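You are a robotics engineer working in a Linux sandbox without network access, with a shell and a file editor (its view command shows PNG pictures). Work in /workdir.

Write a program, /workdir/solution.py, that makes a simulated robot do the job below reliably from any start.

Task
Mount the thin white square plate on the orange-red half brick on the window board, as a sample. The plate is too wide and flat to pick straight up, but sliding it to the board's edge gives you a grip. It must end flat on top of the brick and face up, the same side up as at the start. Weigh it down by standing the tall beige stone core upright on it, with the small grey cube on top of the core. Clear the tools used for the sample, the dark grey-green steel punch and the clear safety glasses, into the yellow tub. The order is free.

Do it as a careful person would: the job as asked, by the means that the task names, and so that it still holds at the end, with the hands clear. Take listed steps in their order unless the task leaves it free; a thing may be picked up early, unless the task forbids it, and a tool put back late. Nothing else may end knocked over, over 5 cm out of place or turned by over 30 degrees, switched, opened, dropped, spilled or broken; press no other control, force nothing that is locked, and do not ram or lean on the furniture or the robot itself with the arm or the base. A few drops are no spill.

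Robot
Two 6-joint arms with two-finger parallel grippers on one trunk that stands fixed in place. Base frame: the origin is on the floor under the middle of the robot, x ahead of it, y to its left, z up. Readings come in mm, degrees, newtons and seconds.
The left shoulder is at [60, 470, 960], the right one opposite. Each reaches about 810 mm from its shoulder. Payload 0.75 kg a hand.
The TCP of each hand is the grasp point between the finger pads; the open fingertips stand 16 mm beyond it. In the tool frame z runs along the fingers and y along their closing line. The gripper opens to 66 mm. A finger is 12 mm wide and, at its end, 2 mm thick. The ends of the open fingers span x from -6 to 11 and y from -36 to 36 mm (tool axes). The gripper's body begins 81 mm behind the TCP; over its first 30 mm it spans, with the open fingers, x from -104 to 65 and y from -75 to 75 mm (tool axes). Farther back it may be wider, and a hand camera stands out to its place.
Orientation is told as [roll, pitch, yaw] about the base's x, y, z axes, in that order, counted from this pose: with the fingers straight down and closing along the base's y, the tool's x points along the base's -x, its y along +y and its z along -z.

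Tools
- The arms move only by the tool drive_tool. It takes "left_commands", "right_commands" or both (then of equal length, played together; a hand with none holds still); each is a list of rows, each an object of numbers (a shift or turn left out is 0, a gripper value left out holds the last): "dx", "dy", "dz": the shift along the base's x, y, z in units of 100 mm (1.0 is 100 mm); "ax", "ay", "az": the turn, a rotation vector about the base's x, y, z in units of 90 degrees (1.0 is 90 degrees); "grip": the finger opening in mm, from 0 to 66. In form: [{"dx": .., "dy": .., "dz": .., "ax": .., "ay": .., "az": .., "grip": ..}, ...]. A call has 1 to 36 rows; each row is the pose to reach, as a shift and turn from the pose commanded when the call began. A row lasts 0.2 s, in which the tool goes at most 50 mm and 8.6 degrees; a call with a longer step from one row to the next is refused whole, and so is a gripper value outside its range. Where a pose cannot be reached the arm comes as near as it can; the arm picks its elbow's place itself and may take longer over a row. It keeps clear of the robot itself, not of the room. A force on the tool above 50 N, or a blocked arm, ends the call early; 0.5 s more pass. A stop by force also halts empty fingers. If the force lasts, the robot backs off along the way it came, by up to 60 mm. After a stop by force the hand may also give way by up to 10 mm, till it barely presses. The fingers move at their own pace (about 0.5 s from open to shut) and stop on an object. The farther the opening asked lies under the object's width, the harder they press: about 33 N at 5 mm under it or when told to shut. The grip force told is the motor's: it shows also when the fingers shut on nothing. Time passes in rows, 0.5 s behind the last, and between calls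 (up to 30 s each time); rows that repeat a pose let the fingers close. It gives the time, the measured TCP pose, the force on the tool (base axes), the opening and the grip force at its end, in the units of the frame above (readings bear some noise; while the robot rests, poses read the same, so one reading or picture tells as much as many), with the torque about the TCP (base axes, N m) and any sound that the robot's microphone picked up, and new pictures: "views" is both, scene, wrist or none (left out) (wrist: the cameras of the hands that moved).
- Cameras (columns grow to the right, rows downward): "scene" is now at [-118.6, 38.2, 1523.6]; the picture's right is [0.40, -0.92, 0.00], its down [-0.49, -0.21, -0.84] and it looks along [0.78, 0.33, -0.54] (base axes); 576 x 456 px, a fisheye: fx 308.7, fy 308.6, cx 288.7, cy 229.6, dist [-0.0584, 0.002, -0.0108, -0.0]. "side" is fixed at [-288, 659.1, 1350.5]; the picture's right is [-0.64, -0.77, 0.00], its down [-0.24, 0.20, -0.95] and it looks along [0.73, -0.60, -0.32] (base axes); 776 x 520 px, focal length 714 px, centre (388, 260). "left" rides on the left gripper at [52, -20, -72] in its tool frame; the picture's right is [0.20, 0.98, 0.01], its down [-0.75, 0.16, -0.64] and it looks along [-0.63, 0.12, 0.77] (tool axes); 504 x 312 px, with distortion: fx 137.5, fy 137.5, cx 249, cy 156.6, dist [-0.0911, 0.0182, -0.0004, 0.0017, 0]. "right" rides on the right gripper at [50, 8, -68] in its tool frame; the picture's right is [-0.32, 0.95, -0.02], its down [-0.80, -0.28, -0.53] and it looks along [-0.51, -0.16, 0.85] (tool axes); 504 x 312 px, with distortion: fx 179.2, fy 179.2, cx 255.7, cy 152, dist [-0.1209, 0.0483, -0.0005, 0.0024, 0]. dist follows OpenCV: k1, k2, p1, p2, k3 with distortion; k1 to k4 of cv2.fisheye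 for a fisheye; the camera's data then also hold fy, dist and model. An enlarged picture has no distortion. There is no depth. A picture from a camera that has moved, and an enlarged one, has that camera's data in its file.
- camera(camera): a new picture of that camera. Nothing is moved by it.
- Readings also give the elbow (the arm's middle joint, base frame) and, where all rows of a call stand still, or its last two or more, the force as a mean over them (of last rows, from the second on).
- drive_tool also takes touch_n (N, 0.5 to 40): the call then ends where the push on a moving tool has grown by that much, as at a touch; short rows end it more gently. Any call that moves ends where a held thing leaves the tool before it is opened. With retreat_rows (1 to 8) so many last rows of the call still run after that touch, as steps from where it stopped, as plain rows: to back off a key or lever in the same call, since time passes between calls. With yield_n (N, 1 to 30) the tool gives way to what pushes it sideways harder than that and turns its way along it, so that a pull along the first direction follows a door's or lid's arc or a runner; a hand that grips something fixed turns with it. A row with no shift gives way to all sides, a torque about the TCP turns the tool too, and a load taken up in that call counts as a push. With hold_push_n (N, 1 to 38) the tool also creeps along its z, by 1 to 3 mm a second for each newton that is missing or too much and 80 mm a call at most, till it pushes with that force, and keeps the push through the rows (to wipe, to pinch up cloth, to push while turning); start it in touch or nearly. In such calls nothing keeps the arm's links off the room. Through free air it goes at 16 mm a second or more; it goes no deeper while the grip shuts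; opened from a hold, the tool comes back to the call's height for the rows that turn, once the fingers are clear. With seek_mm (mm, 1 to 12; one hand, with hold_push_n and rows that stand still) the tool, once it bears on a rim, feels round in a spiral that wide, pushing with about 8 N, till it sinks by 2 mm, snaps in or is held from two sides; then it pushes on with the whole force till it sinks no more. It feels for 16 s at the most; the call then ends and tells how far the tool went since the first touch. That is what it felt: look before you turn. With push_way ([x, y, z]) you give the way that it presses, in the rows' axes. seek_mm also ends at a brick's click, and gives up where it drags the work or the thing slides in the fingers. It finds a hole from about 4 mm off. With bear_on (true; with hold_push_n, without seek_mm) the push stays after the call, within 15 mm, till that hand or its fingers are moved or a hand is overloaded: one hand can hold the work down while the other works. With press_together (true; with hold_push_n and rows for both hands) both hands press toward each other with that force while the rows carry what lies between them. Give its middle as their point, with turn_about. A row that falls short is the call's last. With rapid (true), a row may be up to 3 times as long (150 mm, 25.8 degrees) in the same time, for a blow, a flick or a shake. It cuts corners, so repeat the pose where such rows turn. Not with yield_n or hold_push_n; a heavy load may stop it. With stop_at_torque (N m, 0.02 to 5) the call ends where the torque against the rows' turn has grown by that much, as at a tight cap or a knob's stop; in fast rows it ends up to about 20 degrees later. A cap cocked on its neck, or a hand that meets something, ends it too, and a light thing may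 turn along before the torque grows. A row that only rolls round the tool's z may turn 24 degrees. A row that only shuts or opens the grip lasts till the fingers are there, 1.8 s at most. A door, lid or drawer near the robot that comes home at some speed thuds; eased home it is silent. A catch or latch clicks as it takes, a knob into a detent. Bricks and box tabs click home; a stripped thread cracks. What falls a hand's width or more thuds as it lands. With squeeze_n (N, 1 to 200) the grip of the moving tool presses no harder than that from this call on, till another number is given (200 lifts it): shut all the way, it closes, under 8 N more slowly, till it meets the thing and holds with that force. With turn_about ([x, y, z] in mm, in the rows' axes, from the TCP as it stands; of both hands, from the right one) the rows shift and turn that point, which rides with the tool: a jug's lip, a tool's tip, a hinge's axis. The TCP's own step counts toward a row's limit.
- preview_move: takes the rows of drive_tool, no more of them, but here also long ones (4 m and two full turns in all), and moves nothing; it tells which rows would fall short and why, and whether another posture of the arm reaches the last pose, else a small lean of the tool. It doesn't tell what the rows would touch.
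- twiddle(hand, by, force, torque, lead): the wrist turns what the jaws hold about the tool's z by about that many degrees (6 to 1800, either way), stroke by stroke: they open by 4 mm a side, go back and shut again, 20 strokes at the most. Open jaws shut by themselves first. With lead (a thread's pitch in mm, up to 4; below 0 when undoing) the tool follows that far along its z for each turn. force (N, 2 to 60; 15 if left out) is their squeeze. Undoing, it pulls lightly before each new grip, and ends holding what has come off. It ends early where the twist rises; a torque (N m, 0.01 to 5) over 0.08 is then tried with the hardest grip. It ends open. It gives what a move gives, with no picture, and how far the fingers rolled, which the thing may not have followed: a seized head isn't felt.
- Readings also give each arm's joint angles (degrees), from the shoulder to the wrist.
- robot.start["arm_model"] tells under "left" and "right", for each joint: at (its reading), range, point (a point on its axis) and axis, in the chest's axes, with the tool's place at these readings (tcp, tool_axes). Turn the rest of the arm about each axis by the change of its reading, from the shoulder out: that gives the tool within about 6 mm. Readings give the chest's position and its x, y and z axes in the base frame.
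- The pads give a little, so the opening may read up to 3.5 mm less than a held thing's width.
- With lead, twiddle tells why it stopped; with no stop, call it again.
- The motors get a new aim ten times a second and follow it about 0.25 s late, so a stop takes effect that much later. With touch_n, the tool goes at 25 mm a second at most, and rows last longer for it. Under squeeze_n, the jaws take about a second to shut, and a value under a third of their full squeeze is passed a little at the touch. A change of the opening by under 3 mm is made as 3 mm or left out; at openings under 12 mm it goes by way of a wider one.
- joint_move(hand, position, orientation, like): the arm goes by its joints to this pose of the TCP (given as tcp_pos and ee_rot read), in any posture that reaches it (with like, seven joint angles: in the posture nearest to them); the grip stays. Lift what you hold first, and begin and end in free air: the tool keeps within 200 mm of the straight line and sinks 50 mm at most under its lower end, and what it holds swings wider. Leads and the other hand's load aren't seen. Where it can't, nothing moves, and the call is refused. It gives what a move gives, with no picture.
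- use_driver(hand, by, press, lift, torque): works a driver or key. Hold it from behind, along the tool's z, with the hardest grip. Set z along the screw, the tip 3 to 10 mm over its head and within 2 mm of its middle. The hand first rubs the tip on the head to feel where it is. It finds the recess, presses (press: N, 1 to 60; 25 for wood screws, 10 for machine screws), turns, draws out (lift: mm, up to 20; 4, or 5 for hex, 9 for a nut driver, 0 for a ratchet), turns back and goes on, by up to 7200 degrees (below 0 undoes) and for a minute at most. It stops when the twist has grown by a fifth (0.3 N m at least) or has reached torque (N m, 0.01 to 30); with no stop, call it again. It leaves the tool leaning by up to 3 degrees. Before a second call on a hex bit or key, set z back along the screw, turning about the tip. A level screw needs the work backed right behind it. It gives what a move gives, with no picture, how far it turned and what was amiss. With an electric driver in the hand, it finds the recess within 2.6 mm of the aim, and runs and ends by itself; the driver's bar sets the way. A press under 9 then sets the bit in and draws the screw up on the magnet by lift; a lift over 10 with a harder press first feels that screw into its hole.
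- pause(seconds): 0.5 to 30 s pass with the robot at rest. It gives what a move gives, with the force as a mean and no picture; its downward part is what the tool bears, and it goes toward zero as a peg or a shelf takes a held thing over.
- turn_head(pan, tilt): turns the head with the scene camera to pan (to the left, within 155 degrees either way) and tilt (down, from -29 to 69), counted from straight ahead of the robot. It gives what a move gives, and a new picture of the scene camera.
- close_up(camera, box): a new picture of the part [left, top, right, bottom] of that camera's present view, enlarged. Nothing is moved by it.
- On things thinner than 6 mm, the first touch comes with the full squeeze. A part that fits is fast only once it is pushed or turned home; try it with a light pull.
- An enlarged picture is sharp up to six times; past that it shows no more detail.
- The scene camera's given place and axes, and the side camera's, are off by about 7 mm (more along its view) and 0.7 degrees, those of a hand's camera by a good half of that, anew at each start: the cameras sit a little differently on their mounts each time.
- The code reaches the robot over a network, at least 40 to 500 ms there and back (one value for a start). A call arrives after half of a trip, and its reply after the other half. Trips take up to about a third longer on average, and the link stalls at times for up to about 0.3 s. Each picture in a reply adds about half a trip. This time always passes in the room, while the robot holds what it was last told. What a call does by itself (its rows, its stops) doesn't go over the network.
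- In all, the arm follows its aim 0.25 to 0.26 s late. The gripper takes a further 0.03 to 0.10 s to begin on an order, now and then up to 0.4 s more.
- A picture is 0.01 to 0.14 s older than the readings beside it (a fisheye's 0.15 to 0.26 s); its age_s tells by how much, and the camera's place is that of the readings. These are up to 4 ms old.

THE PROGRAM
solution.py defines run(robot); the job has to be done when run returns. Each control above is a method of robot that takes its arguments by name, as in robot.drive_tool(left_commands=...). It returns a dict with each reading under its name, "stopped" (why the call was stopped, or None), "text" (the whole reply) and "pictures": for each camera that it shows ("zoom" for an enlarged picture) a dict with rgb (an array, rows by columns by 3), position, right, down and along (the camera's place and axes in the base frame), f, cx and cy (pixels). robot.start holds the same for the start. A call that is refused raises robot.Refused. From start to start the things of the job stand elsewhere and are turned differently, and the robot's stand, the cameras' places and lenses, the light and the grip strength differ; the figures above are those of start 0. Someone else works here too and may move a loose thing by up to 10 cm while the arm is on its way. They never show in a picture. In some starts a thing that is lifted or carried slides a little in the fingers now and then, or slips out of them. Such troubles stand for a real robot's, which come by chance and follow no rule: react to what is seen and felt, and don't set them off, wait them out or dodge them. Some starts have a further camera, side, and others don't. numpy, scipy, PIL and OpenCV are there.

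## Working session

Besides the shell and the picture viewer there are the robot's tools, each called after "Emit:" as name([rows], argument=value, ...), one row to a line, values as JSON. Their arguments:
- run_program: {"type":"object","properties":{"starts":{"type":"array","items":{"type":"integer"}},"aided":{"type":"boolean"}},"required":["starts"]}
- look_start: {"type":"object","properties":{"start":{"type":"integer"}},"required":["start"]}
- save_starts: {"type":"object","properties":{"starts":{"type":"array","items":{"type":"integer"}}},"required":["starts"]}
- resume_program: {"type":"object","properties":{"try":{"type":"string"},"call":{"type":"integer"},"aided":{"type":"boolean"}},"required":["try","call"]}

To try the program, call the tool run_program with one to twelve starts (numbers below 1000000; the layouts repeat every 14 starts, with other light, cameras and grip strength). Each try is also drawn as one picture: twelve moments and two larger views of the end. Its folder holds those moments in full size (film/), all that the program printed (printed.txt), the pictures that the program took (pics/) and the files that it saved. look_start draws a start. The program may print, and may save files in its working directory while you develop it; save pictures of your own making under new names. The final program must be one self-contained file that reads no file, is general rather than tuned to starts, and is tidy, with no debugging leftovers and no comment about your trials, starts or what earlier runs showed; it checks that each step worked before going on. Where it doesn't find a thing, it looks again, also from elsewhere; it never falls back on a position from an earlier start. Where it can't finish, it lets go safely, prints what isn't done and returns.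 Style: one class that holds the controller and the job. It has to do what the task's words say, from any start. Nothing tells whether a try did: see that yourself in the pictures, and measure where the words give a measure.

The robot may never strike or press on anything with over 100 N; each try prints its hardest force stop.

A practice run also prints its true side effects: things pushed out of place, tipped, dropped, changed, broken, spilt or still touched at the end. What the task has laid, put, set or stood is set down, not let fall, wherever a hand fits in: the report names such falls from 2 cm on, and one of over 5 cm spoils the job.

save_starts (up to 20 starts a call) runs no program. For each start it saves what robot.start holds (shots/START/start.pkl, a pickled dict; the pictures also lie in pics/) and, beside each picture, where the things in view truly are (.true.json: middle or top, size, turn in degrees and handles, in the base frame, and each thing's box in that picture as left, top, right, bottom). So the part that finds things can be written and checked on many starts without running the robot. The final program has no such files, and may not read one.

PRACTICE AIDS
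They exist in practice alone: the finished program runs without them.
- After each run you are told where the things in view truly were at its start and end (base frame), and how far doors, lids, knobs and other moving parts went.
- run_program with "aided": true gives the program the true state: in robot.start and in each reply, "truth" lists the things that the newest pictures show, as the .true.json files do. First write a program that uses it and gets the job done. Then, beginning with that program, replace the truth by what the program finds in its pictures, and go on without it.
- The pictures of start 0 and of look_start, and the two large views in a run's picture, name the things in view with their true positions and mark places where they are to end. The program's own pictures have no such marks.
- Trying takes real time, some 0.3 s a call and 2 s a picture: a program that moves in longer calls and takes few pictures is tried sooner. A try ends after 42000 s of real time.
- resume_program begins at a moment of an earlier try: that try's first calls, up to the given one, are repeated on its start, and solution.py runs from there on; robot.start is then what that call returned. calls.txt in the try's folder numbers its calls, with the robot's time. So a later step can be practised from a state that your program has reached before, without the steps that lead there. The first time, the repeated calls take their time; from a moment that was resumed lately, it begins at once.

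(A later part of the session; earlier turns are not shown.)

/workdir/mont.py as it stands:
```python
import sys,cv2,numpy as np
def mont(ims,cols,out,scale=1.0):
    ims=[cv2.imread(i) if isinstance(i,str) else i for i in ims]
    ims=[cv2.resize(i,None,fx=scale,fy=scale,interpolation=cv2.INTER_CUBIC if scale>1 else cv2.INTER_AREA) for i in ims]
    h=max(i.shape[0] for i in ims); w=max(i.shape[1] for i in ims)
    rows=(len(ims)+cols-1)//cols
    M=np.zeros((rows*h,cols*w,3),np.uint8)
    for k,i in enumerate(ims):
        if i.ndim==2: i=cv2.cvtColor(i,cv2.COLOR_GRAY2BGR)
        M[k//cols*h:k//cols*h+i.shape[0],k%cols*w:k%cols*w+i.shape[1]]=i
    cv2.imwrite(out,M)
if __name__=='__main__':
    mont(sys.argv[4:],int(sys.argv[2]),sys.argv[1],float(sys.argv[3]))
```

View /workdir/v/b.png

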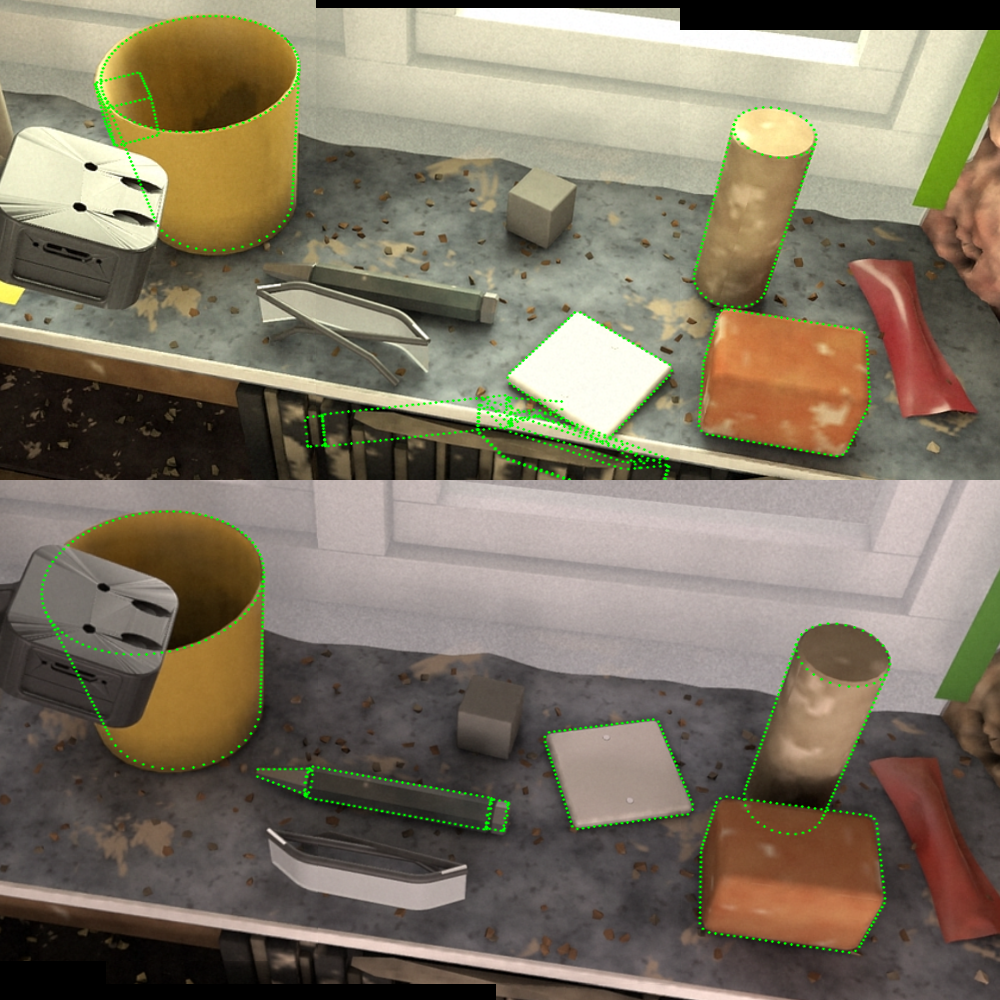

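```bash
cd /workdir && ls -la . src runs && cat src/p0_head.py src/p1_geom.py
```

```text
.:
total 108
drwxr-xr-x  8 agent agent 4096 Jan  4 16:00 .
drwxr-xr-x 22 root  root  4096 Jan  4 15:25 ..
-rw-r--r--  1 agent agent 2528 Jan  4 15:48 ba.py
-rw-r--r--  1 agent agent 1352 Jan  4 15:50 dev.py
-rw-r--r--  1 agent agent  975 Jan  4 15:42 e1.py
-rw-r--r--  1 agent agent 1649 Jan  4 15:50 e2.py
-rw-r--r--  1 agent agent  676 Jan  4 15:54 e3.py
-rw-r--r--  1 agent agent 1529 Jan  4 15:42 kin.py
-rw-r--r--  1 agent agent 2109 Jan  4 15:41 lib.py
-rw-r--r--  1 agent agent  672 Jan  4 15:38 mont.py
drwxr-xr-x  2 agent agent 4096 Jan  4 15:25 pics
-rw-r--r--  1 agent agent 3920 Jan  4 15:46 reg.py
drwxr-xr-x 13 agent agent 4096 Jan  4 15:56 runs
drwxr-xr-x 22 agent agent 4096 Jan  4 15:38 shots
-rw-r--r--  1 agent agent 3557 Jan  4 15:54 solution.py
drwxr-xr-x  2 agent agent 4096 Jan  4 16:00 src
drwxr-xr-x  3 agent agent 4096 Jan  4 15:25 start0
-rw-r--r--  1 agent agent  563 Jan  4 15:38 summ.py
-rw-r--r--  1 agent agent  791 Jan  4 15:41 t1.py
-rw-r--r--  1 agent agent  751 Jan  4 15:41 t2.py
-rw-r--r--  1 agent agent  707 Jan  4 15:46 t3.py
-rw-r--r--  1 agent agent 2324 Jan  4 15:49 t4.py
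-rw-r--r--  1 agent agent 2437 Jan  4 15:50 t5.py
-rw-r--r--  1 agent agent 1331 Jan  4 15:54 t6.py
-rw-r--r--  1 agent agent 2136 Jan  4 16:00 t7.py
drwxr-xr-x  2 agent agent 4096 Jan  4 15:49 v

runs:
total 52
drwxr-xr-x 13 agent agent 4096 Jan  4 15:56 .
drwxr-xr-x  8 agent agent 4096 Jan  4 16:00 ..
drwxr-xr-x  4 agent agent 4096 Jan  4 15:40 002_start0
drwxr-xr-x  4 agent agent 4096 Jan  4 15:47 003_start0
drwxr-xr-x  4 agent agent 4096 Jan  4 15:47 003_start3
drwxr-xr-x  4 agent agent 4096 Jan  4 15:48 003_start9
drwxr-xr-x  4 agent agent 4096 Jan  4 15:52 004_start0
drwxr-xr-x  4 agent agent 4096 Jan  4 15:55 005_start1
drwxr-xr-x  4 agent agent 4096 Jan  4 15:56 005_start2
drwxr-xr-x  4 agent agent 4096 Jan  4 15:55 005_start3
drwxr-xr-x  4 agent agent 4096 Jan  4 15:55 005_start5
drwxr-xr-x  4 agent agent 4096 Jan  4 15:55 005_start7
drwxr-xr-x  4 agent agent 4096 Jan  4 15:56 005_start8

src:
total 36
drwxr-xr-x 2 agent agent  4096 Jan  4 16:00 .
drwxr-xr-x 8 agent agent  4096 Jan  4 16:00 ..
-rw-r--r-- 1 agent agent  1647 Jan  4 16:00 p0_head.py
-rw-r--r-- 1 agent agent  5305 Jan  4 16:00 p1_geom.py
-rw-r--r-- 1 agent agent 14551 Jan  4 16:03 p2_see.py
"""Mounts the plate on the brick, weighs it down with core and cube, and clears the tools away.

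Lengths are in mm and angles in degrees. Poses are 4 x 4 matrices in the base frame, or stacks of
them. A thing's frame lies in its middle. The board's frame lies in the right front corner of its
top, with x toward the window and y along the front edge.
"""
import itertools

import cv2
import numpy as np
from scipy.optimize import least_squares
from scipy.sparse.csgraph import dijkstra
from scipy.spatial import ConvexHull
from scipy.spatial.transform import Rotation

X, Y, Z = range(3)

# The arms.
SIDES = {"left": -1, "right": 1}
SHOULDERS = {"left": (60, 470, 960), "right": (60, -470, 960)}
UPPER_ARM, FOREARM, HAND = (59.55, 0, 300), 300, 199.7
JOINT_LIMITS = np.array([[-150, -80, 24, -165, 14, -168], [150, 66, 160, 165, 122, 168]])
PARKED = np.array([115, -28, 104, 0, 100, 0.0])
FULL_OPENING = 66
FINGERTIP = 16
PAD_X = 2.5

# The things: size, and colour as log(red / green) and log(blue / green) against the board's.
SIZES = {"tub": (148, 148, 130), "brick": (70, 100, 62), "plate": (86, 86, 9),
         "core": (56, 56, 145), "punch": (182, 24, 21), "glasses": (132, 37, 38),
         "cube": (40, 40, 40)}
COLOURS = {"tub": (0.3, -1.4, 0.12, 0.5), "brick": (0.7, -0.7, 0.2, 0.3),
           "plate": (0.07, -0.1, 0.05, 0.08), "core": (0.25, -0.4, 0.1, 0.16),
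           "punch": (0.0, -0.15, 0.06, 0.08), "glasses": (0.06, -0.1, 0.05, 0.07),
           "cube": (0.09, -0.18, 0.05, 0.08)}
TUB_FOOT_RADIUS, TUB_WALL = 58, 3
EDGE_BINS = 12


class Job:
    """The controller of both arms, with its eyes, and the job that they do."""

    # ---------------------------------------------------------------- geometry

    @staticmethod
    def turn(axis, degrees):
        angle = np.radians(degrees)
        pose = np.tile(np.eye(4), np.shape(angle) + (1, 1))
        i, j = (axis + 1) % 3, (axis + 2) % 3
        pose[..., i, i] = pose[..., j, j] = np.cos(angle)
        pose[..., j, i], pose[..., i, j] = np.sin(angle), -np.sin(angle)
        return pose

    @staticmethod
    def shift(x=0.0, y=0.0, z=0.0):
        offset = np.stack(np.broadcast_arrays(x, y, z), -1)
        pose = np.tile(np.eye(4), offset.shape[:-1] + (1, 1))
        pose[..., :3, 3] = offset
        return pose

    @staticmethod
    def make_pose(position, rotation):
        pose = np.eye(4)
        pose[:3, :3], pose[:3, 3] = rotation.as_matrix(), position
        return pose

    @staticmethod
    def apply(pose, points):
        return np.asarray(points) @ np.swapaxes(pose[..., :3, :3], -1, -2) + pose[..., None, :3, 3]

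    @staticmethod
    def combinations(*values):
        return [axis.ravel() for axis in np.meshgrid(*values, indexing="ij")]

    @staticmethod
    def corners(low, high):
        return np.array(list(itertools.product(*zip(low, high))), float)

    @staticmethod
    def rod(start, end, radius, end_radius=None, sides=8):
        """The corners of a prism or cone between two points."""
        along = np.subtract(end, start) / np.linalg.norm(np.subtract(end, start))
        across = np.cross(along, (0, 0, 1) if abs(along[Z]) < 0.9 else (1, 0, 0))
        across /= np.linalg.norm(across)
        angles = np.arange(sides)[:, None] * 2 * np.pi / sides
        ring = np.cos(angles) * across + np.sin(angles) * np.cross(along, across)
        return np.vstack([start + ring * radius, end + ring * (end_radius or radius)])

    def link_poses(self, hand, joints):
        """The frames of upper arm, forearm, wrist and tool."""
        q, side = np.moveaxis(joints, -1, 0), SIDES[hand]
        upper = self.shift(*SHOULDERS[hand]) @ self.turn(Z, side * q[0]) @ self.turn(Y, q[1])
        fore = upper @ self.shift(*UPPER_ARM) @ self.turn(Y, q[2] - 90)
        wrist = fore @ self.shift(FOREARM) @ self.turn(X, side * q[3]) @ self.turn(Y, q[4])
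        tool = wrist @ self.shift(HAND) @ self.turn(X, side * q[5]) @ self.turn(Y, 90)
        return upper, fore, wrist, tool

    def tool_pose(self, hand, joints):
        return self.link_poses(hand, joints)[-1]

    def joints_for(self, hand, pose):
        """Inverse kinematics with the elbow up. Out of reach, the elbow comes out straight."""
        wrist = pose[..., :3, 3] - HAND * pose[..., :3, Z] - SHOULDERS[hand]
        reach, upper = np.linalg.norm(wrist, axis=-1), np.linalg.norm(UPPER_ARM)

        def corner(near, far):
            cosine = (near ** 2 + reach ** 2 - far ** 2) / (2 * near * reach)
            return np.degrees(np.arccos(np.clip(cosine, -1, 1)))

        waist = np.degrees(np.arctan2(wrist[..., Y], wrist[..., X]))
        rise = np.degrees(np.arcsin(wrist[..., Z] / reach))
        shoulder = np.degrees(np.arctan2(UPPER_ARM[Z], UPPER_ARM[X])) - rise - corner(upper, FOREARM)
        dip = corner(FOREARM, upper) - rise
        rest = self.turn(Y, -dip) @ self.turn(Z, -waist) @ pose @ self.turn(Y, -90)
        roll = np.degrees(np.arctan2(rest[..., 1, 0], -rest[..., 2, 0]))
        pitch = np.degrees(np.arccos(np.clip(rest[..., 0, 0], -1, 1)))
        spin = np.degrees(np.arctan2(rest[..., 0, 1], rest[..., 0, 2]))
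        side = SIDES[hand]
        return np.stack([side * waist, shoulder, dip + 90 - shoulder, side * roll, pitch,
                         side * spin], -1)

    def read_pose(self, hand):
        angles = Rotation.from_euler("xyz", self.reading[f"{hand}_ee_rot"], degrees=True)
        return self.make_pose(self.reading[f"{hand}_tcp_pos"], angles) @ self.turn(Y, 180)

    def joints(self, hand):
        """The true joint angles, as far as they are known."""
        return self.joints_for(hand, self.read_pose(hand)) + self.joint_errors[hand]

    def tool(self, hand):
        return self.tool_pose(hand, self.joints(hand))

    def opening(self, hand):
        return self.reading[f"{hand}_gripper_width"]

    def arm_parts(self, hand, opening):
        """The arm as blocks of eight corners, each with the number of its link; fingers first."""
        def finger(side, near, far):
            return np.array([(PAD_X + x * width / 2, side * (opening / 2 + y * thickness), z)
                             for x in (-1, 1) for y in (0, 1) for z, width, thickness in (near, far)])

        tip, knuckle, root = (FINGERTIP, 9, 3), (-44, 38, 29), (-70, 40, 29)
        lens = self.mounts[hand][:3, 3]
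        blocks = [finger(side, *ends) for ends in ((knuckle, tip), (root, knuckle)) for side in (-1, 1)]
        blocks += [self.corners((-28, -72, -100), (32, 72, -70)),
                   self.corners((-112, -22, -138), (-30, 22, -97)),
                   self.corners(lens - (14, 13, 24), lens + (17, 13, 8)),
                   self.corners((-28, -25, -140), (28, 25, -100))]
        return [(3, block) for block in blocks] + [
            (2, self.corners((-22, -28, -22), (70, 28, 42))),
            (1, self.corners((-25, -32, -28), (290, 32, 28))),
            (0, self.corners((-25, -45, 0), (70, 45, 325)))]
```

```bash
cd /workdir && cat src/p2_see.py && cat t7.py
```

```text
    # ---------------------------------------------------------------- pictures

    def told_pose(self, picture):
        axes = np.array([picture["right"], picture["down"], picture["along"]]).T
        return self.make_pose(picture["position"], Rotation.from_matrix(axes))

    @staticmethod
    def lens(f, cx, cy):
        return np.array([[f, 0, cx], [0, f, cy], [0, 0, 1.0]])

    def camera_pose(self, view):
        """Where a view was truly taken from, as far as the calibration tells."""
        camera = view["camera"]
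        pose = view["mount"] @ self.mount_errors[camera]
        if camera in SIDES:
            pose = self.tool_pose(camera, view["joints"] + self.joint_errors[camera]) @ pose
        return pose

    def project(self, view, points):
        rays = self.apply(np.linalg.inv(self.camera_pose(view)), points) @ view["lens"].T
        return np.clip(rays[..., :2] / np.maximum(rays[..., 2:], 1), -9999, 9999)

    def unproject(self, view, pixels, height):
        pose = self.camera_pose(view)
        rays = np.c_[pixels, np.ones(len(pixels))] @ np.linalg.inv(view["lens"]).T @ pose[:3, :3].T
        return pose[:3, 3] + rays * (height - pose[Z, 3]) / rays[:, 2:]

    def covered(self, view, blocks, rim):
        """The pixels of a view that convex blocks cover, with a rim round them."""
        mask = np.zeros(view["rgb"].shape[:2], np.uint8)
        for block in blocks:
            hull = cv2.convexHull(self.project(view, block).round().astype(np.int32))
            cv2.fillConvexPoly(mask, hull, 1)
        return cv2.dilate(mask, np.ones((2 * rim + 1, 2 * rim + 1))) > 0

    def scene_view(self, points):
        """Close-ups of the head camera that take in the points, joined into one picture."""
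        head = self.head_picture
        local = self.apply(np.linalg.inv(self.told_pose(head) @ self.mount_errors["scene"]), points)
        rays = local[:, :2] / local[:, 2:]
        pixels = cv2.fisheye.distortPoints(rays[None], self.lens(head["f"], head["cx"], head["cy"]),
                                           np.array(head["dist"], float))[0]
        limit = np.array(head["rgb"].shape[1::-1]) - 1
        low, high = np.clip(pixels.min(0), 0, limit), np.clip(pixels.max(0), 0, limit)
        count = max(1, round((high[0] - low[0]) / (0.45 * head["f"])))
        cuts = np.linspace(low[0], high[0], count + 1)
        tiles = []
        for left, right in zip(cuts, cuts[1:]):
            box = max(left - 4, 0), low[1], min(right + 4, limit[0]), high[1]
            reply = self.robot.close_up(camera="scene", box=[int(side) for side in box])
            tiles.append(reply["pictures"]["zoom"])
        return self.join(tiles, rays)

    def join(self, tiles, rays):
        f = np.clip(max(tile["f"] for tile in tiles), 1100, 1500)
        lens, size = self.lens(f, *(-f * rays.min(0))), (f * np.ptp(rays, axis=0)).astype(int)
        rgb, seen = np.zeros((size[1], size[0], 3), np.uint8), np.zeros(size[::-1], bool)
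        for tile in tiles:
            warp = (lens @ np.linalg.inv(self.lens(tile["f"], tile["cx"], tile["cy"])))[:2]
            inside = cv2.warpAffine(np.ones(tile["rgb"].shape[:2]), warp, size) > 0.999
            rgb[inside] = cv2.warpAffine(np.asarray(tile["rgb"], np.uint8), warp, size)[inside]
            seen |= inside
        view = {"camera": "scene", "mount": self.told_pose(tiles[0]), "lens": lens, "rgb": rgb}
        for hand in SIDES:
            links = self.link_poses(hand, self.joints(hand))
            parts = self.arm_parts(hand, self.opening(hand))
            seen &= ~self.covered(view, [self.apply(links[link], block) for link, block in parts], 3)
        return {**view, "seen": seen}

    def hand_view(self, hand):
        """The hand camera's picture, redrawn without distortion as if it looked along the fingers."""
        picture = self.robot.camera(camera=hand)["pictures"][hand]
        mount, lens, size = self.mounts[hand], self.lens(190, 300, 300), (520, 600)
        maps = cv2.initUndistortRectifyMap(
            self.lens(picture["f"], picture["cx"], picture["cy"]), np.array(picture["dist"], float),
            mount[:3, :3], lens, size, cv2.CV_32FC1)
        rgb = np.asarray(picture["rgb"], np.uint8)
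        view = {"camera": hand, "mount": self.shift(*mount[:3, 3]), "lens": lens,
                "joints": self.joints_for(hand, self.read_pose(hand)),
                "rgb": cv2.remap(rgb, *maps, cv2.INTER_CUBIC)}
        rows, columns = np.mgrid[:size[1], :size[0]]
        rays = np.dstack([columns, rows, np.ones_like(rows)]) @ np.linalg.inv(lens).T
        seen = rays @ mount[:3, Z] > 0.5 * np.linalg.norm(rays, axis=-1)
        seen &= cv2.remap(np.ones(rgb.shape[:2]), *maps, cv2.INTER_LINEAR) > 0.999
        fingers = [self.apply(self.tool(hand), block)
                   for _, block in self.arm_parts(hand, self.opening(hand))[:2]]
        return {**view, "seen": seen & ~self.covered(view, fingers, 5)}

    def plan_view(self, view, frame, xs, ys):
        """What a view shows of a level plane, as seen from above, and where it shows it."""
        x, y = np.meshgrid(xs, ys, indexing="ij")
        points = self.apply(frame, np.dstack([x, y, np.zeros_like(x)]))
        pixels = self.project(view, points).astype(np.float32)
        seen = cv2.remap(view["seen"].astype(np.uint8), pixels, None, cv2.INTER_NEAREST) > 0
        return cv2.remap(view["rgb"], pixels, None, cv2.INTER_CUBIC), seen

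    # ---------------------------------------------------------------- finding things

    def convex_parts(self, name):
        half = np.array(SIZES[name]) / 2
        if name == "tub":
            return [self.rod((0, 0, -half[Z]), (0, 0, half[Z]), TUB_FOOT_RADIUS, half[X], 48)]
        if name == "core":
            return [self.rod((0, 0, -half[Z]), (0, 0, half[Z]), half[X], sides=32)]
        if name == "punch":
            return [self.rod((-51, 0, 0), (79, 0, 0), 12, sides=6),
                    self.rod((-91, 0, 0), (-51, 0, 0), 2.5, 10, 6),
                    self.rod((79, 0, 0), (91, 0, 0), 11, sides=6)]
        if name == "glasses":
            bow = [(-66, -2), (-40, -16.5), (40, -16.5), (66, -2)]
            wires = [(2.2, [(x, y, 16) for x, y in bow]),
                     (2.2, [(66, -2, 15), (-30, 15, 0.5), (-50, 17, -17)]),
                     (2.2, [(-66, -2, 15), (30, 9.5, 1.5), (50, 11.5, -16)]),
                     (0.4, [(-66, -2, 13)] + [(x, y, -18.5) for x, y in bow] + [(66, -2, 13)])]
            return [self.rod(a, b, radius) for radius, line in wires for a, b in zip(line, line[1:])]
        bevel = {"brick": 4, "plate": 1}.get(name, 0)
        return [np.vstack([self.corners(-inner, inner) for inner in half - bevel * (1 - np.eye(3))])]

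    def edge_model(self, name):
        """Points on a thing's edges, each with the edge's direction and its two faces' normals."""
        samples = []
        for part in self.convex_parts(name):
            hull = ConvexHull(part)
            for face, neighbours in enumerate(hull.neighbors):
                for corner, other in enumerate(neighbours):
                    normals = hull.equations[[face, other], :3]
                    start, end = part[np.delete(hull.simplices[face], corner)]
                    length = np.linalg.norm(end - start)
                    if face < other and normals[0] @ normals[1] < 0.9999:
                        count = int(length / 4)
                        samples += [(start + (end - start) * (i + 0.5) / count,
                                     (end - start) / length, *normals) for i in range(count)]
        return np.swapaxes(samples, 0, 1)

    def outline(self, name, pose, view):
        """The edge points that a view would show of a thing, their direction bins, inner points."""
        points, directions, first, second = self.edge_models[name]
        to_eye = (np.linalg.inv(pose) @ self.camera_pose(view))[:3, 3] - points
        facing = (first * to_eye).sum(1) > 0, (second * to_eye).sum(1) > 0
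        sharp = ((first * second).sum(1) < 0.3) & (name != "glasses")
        shown = (facing[0] != facing[1]) | (facing[0] & sharp)
        edge = self.apply(pose, points[shown])
        step = self.project(view, edge + directions[shown] @ pose[:3, :3].T) - self.project(view, edge)
        bins = np.round(np.arctan2(step[:, 1], step[:, 0]) / np.pi * EDGE_BINS).astype(int)
        inner = np.transpose(self.combinations(*[(-0.3, 0, 0.3)] * 3)) * SIZES[name]
        if name == "glasses":
            inner[:, Y] = -16.5
        return edge, bins % EDGE_BINS, self.apply(pose, inner)

    @staticmethod
    def log_image(rgb, blur):
        return np.log(cv2.GaussianBlur(rgb.astype(np.float32), (0, 0), blur) + 8)

    def edge_maps(self, view):
        """For each direction, how clearly a straight edge runs through each pixel, from 0 to 1."""
        if "edges" not in view:
            image = self.log_image(view["rgb"], 0.6)
            image = 2 * image - image.mean(2, keepdims=True)
            rows, columns = np.mgrid[-8:9, -8:9]
            maps = []
            for angle in np.arange(EDGE_BINS) * np.pi / EDGE_BINS:
                along = columns * np.cos(angle) + rows * np.sin(angle)
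                across = rows * np.cos(angle) - columns * np.sin(angle)
                halves = []
                for middle in (-3.5, 3.5):
                    kernel = across * np.exp(-across ** 2 / 1.6 - (along - middle) ** 2 / 8)
                    kernel -= np.abs(kernel) * kernel.sum() / np.abs(kernel).sum()
                    halves.append(cv2.filter2D(image, -1, 2 * kernel / np.abs(kernel).sum()))
                maps.append(np.sqrt(np.maximum(np.einsum("ijk,ijk->ij", *halves) / 3, 0)))
            maps = np.maximum(np.array(maps) - 0.7 * np.roll(maps, EDGE_BINS // 2, 0), 0)
            view["edges"] = maps / (maps + 0.1)
        return view["edges"]

    def evidence(self, name, view, hidden):
        """Edge maps and the thing's colour map; hidden pixels speak neither for nor against it."""
        image = self.log_image(view["rgb"], 1.5) - self.board_colour
        red, blue, red_spread, blue_spread = COLOURS[name]
        miss = (((image[..., 0] - image[..., 1] - red) / red_spread) ** 2
                + ((image[..., 2] - image[..., 1] - blue) / blue_spread) ** 2)
        colour = 1 / (1 + (miss / 2) ** 2)
        if name == "plate":
            colour *= np.clip(image[..., 1] / 0.5, 0, 1)
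        maps = np.concatenate([self.edge_maps(view), colour[None]], dtype=np.float32)
        seen = cv2.erode((view["seen"] & ~hidden).astype(np.uint8), np.ones((5, 5)), borderValue=0) > 0
        maps[:, ~seen] = 0.3
        return view, maps, seen

    def rate(self, name, pose, offsets, evidence, most=200):
        """How well the pictures bear out the thing at a pose, shifted by each of the offsets."""
        pose, offsets = self.shift(*offsets.mean(0)) @ pose, offsets - offsets.mean(0)
        total = 0
        for view, maps, _ in evidence:
            edge, bins, inner = self.outline(name, pose, view)
            every = len(edge) // most + 1
            edge, bins, inner = edge[::every], bins[::every], inner[::2]
            camera = view["lens"] @ np.linalg.inv(self.camera_pose(view))[:3]
            base = np.float32(np.vstack([edge, inner]) @ camera[:, :3].T + camera[:, 3]).T
            u, v, depth = base[:, None] + np.float32(camera[:, :3] @ offsets.T)[:, :, None]
            depth = np.maximum(depth, 1)
            columns = np.clip(u / depth + 0.5, 0, maps.shape[2] - 1).astype(np.int32)
            rows = np.clip(v / depth + 0.5, 0, maps.shape[1] - 1).astype(np.int32)
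            layers = np.r_[bins, np.full(len(inner), EDGE_BINS)].astype(np.int32)
            values = maps.take((layers * maps.shape[1] + rows) * maps.shape[2] + columns)
            total += values[:, :len(edge)].mean(1) * (0.5 + 0.5 * values[:, len(edge):].mean(1))
        return total / len(evidence)

    def refine(self, name, pose, evidence, frame, steps=(1.5, 0.4)):
        """The best pose nearby, shifted in the frame's x and y and turned about its z."""
        radius = np.linalg.norm(SIZES[name]) / 2
        for step in steps:
            offsets = np.transpose(self.combinations(*[np.arange(-4, 5) * step] * 2)) @ frame[:3, :2].T
            turned = self.turned(name, pose, frame, np.degrees(np.arange(-3, 4) * step / radius))
            scores = np.array([self.rate(name, each, offsets, evidence) for each in turned])
            i, j = np.unravel_index(scores.argmax(), scores.shape)
            pose = self.shift(*offsets[j]) @ turned[i]
        return scores.max(), pose

    @staticmethod
    def turned(name, pose, frame, angles):
        """A thing's pose turned on the spot about the frame's z, unless that changes nothing."""
        if name in ("tub", "core") and abs(pose[:3, Z] @ frame[:3, Z]) > 0.99:
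            return pose[None]
        poses = np.tile(pose, (len(angles), 1, 1))
        turns = Rotation.from_rotvec(np.outer(angles, frame[:3, Z]), degrees=True)
        poses[:, :3, :3] = turns.as_matrix() @ pose[:3, :3]
        return poses

    def search(self, name, pose, evidence, frame, reach, swing):
        """The best score and pose within reach along the frame's x and y, and swing about its z."""
        coarse = [(view, np.array([cv2.dilate(layer, np.ones((5, 5))) for layer in maps]), seen)
                  for view, maps, seen in evidence]
        y, x = self.combinations(*[np.arange(-far, far + 1, 4) for far in reach[::-1]])
        offsets = np.c_[x, y] @ frame[:3, :2].T
        count = int(np.radians(swing) * np.linalg.norm(SIZES[name]) / 10) + 1
        turned = self.turned(name, pose, frame, np.linspace(-swing, swing, 2 * count + 1))
        strips = np.array_split(offsets, int(reach[1] / 80) + 1)
        scores = np.array([np.concatenate([self.rate(name, each, strip, coarse, 50) for strip in strips])
                           for each in turned])
        best_turn, best = scores.argmax(0), scores.max(0)
        found = []
        while len(found) < 4 + 2 * len(strips) and best.max() > 0.7 * scores.max():
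            j = best.argmax()
            guess = self.shift(*offsets[j]) @ turned[best_turn[j]]
            guesses = self.turned(name, guess, frame, (0, 180) if swing >= 180 else (0,))
            found += [self.refine(name, each, evidence, frame, (1.5,)) for each in guesses]
            best[np.linalg.norm(offsets - offsets[j], axis=1) < 9] = 0
        return self.refine(name, max(found, key=lambda each: each[0])[1], evidence, frame, (1.0, 0.3))

import pickle,sys,time
exec(open('src/p0_head.py').read()+open('src/p1_geom.py').read()+open('src/p2_see.py').read())
from mont import mont
np.set_printoptions(precision=2,suppress=True,linewidth=170)
SW={'tub':0,'core':0,'brick':90,'plate':45,'cube':45,'punch':180,'glasses':180}
ims=[]
for s in sys.argv[1:]:
    st,log=pickle.load(open(f'runs/005_start{s}/log.pkl','rb'))
    j=Job(); j.reading=[r for t,r,c in log if t=='head'][0]; j.joint_errors={h:np.zeros(6) for h in SIDES}; j.mount_errors={h:np.eye(4) for h in ['scene','left','right']}
    j.mounts={h:j.shift(50,0,-70) for h in SIDES}; j.edge_models={n:j.edge_model(n) for n in SIZES}
    tiles=[r['pictures']['zoom'] for t,r,c in log if t=='map']
    loc=j.apply(np.linalg.inv(j.told_pose(tiles[0])),j.corners((230,-330,860),(620,560,1000))); v=j.join(tiles,loc[:,:2]/loc[:,2:])
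    T={t['name'].split()[-1]:t for t in st['truth']}; z=T['brick']['foot_top_z'][0]
    im,seen=j.plan_view(v,j.shift(T['punch']['centre'][0],100,z),np.arange(-60,100,2),np.arange(-250,250,2)); j.board_colour=np.median(j.log_image(im,1)[seen],0)
    hidden=np.zeros_like(v['seen']); out=v['rgb'][:,:,::-1].copy(); print(s,out.shape,j.board_colour)
    for n in SIZES:
        t0=time.time(); ev=[j.evidence(n,v,hidden)]
        sc,p=j.search(n,j.shift(T['punch']['centre'][0]+40,150,z+SIZES[n][2]/2),ev,np.eye(4),(140,400),SW[n])
        e,b,inner=j.outline(n,p,v); px=j.project(v,inner).astype(int); L=np.median((j.log_image(v['rgb'],1.5)-j.board_colour)[px[:,1],px[:,0]],0)
        hidden|=j.covered(v,[j.apply(p,np.vstack(j.convex_parts(n)))],1)
        t1=time.time()-t0
        sc2,p2=j.search(n,j.shift(T['punch']['centre'][0]+40,150,z+SIZES[n][2]/2),[j.evidence(n,v,hidden)],np.eye(4),(140,400),SW[n])
        print('  ',n.ljust(8),'%.2f next %.2f'%(sc,sc2),(p[:3,3]-T[n]['centre'])[:2].round(),'yaw %.0f'%((np.degrees(np.arctan2(p[1,0],p[0,0]))-T[n]['yaw']+SW[n])%max(2*SW[n],1)-SW[n]),'col',np.array([L[0]-L[1],L[2]-L[1],L[1]]),'%.1fs'%t1)
        for u in j.project(v,e): cv2.circle(out,(int(u[0]*8),int(u[1]*8)),6,(0,255,0),-1,cv2.LINE_AA,3)
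    ims.append(out)
mont(ims,1,'v/a.png')
```

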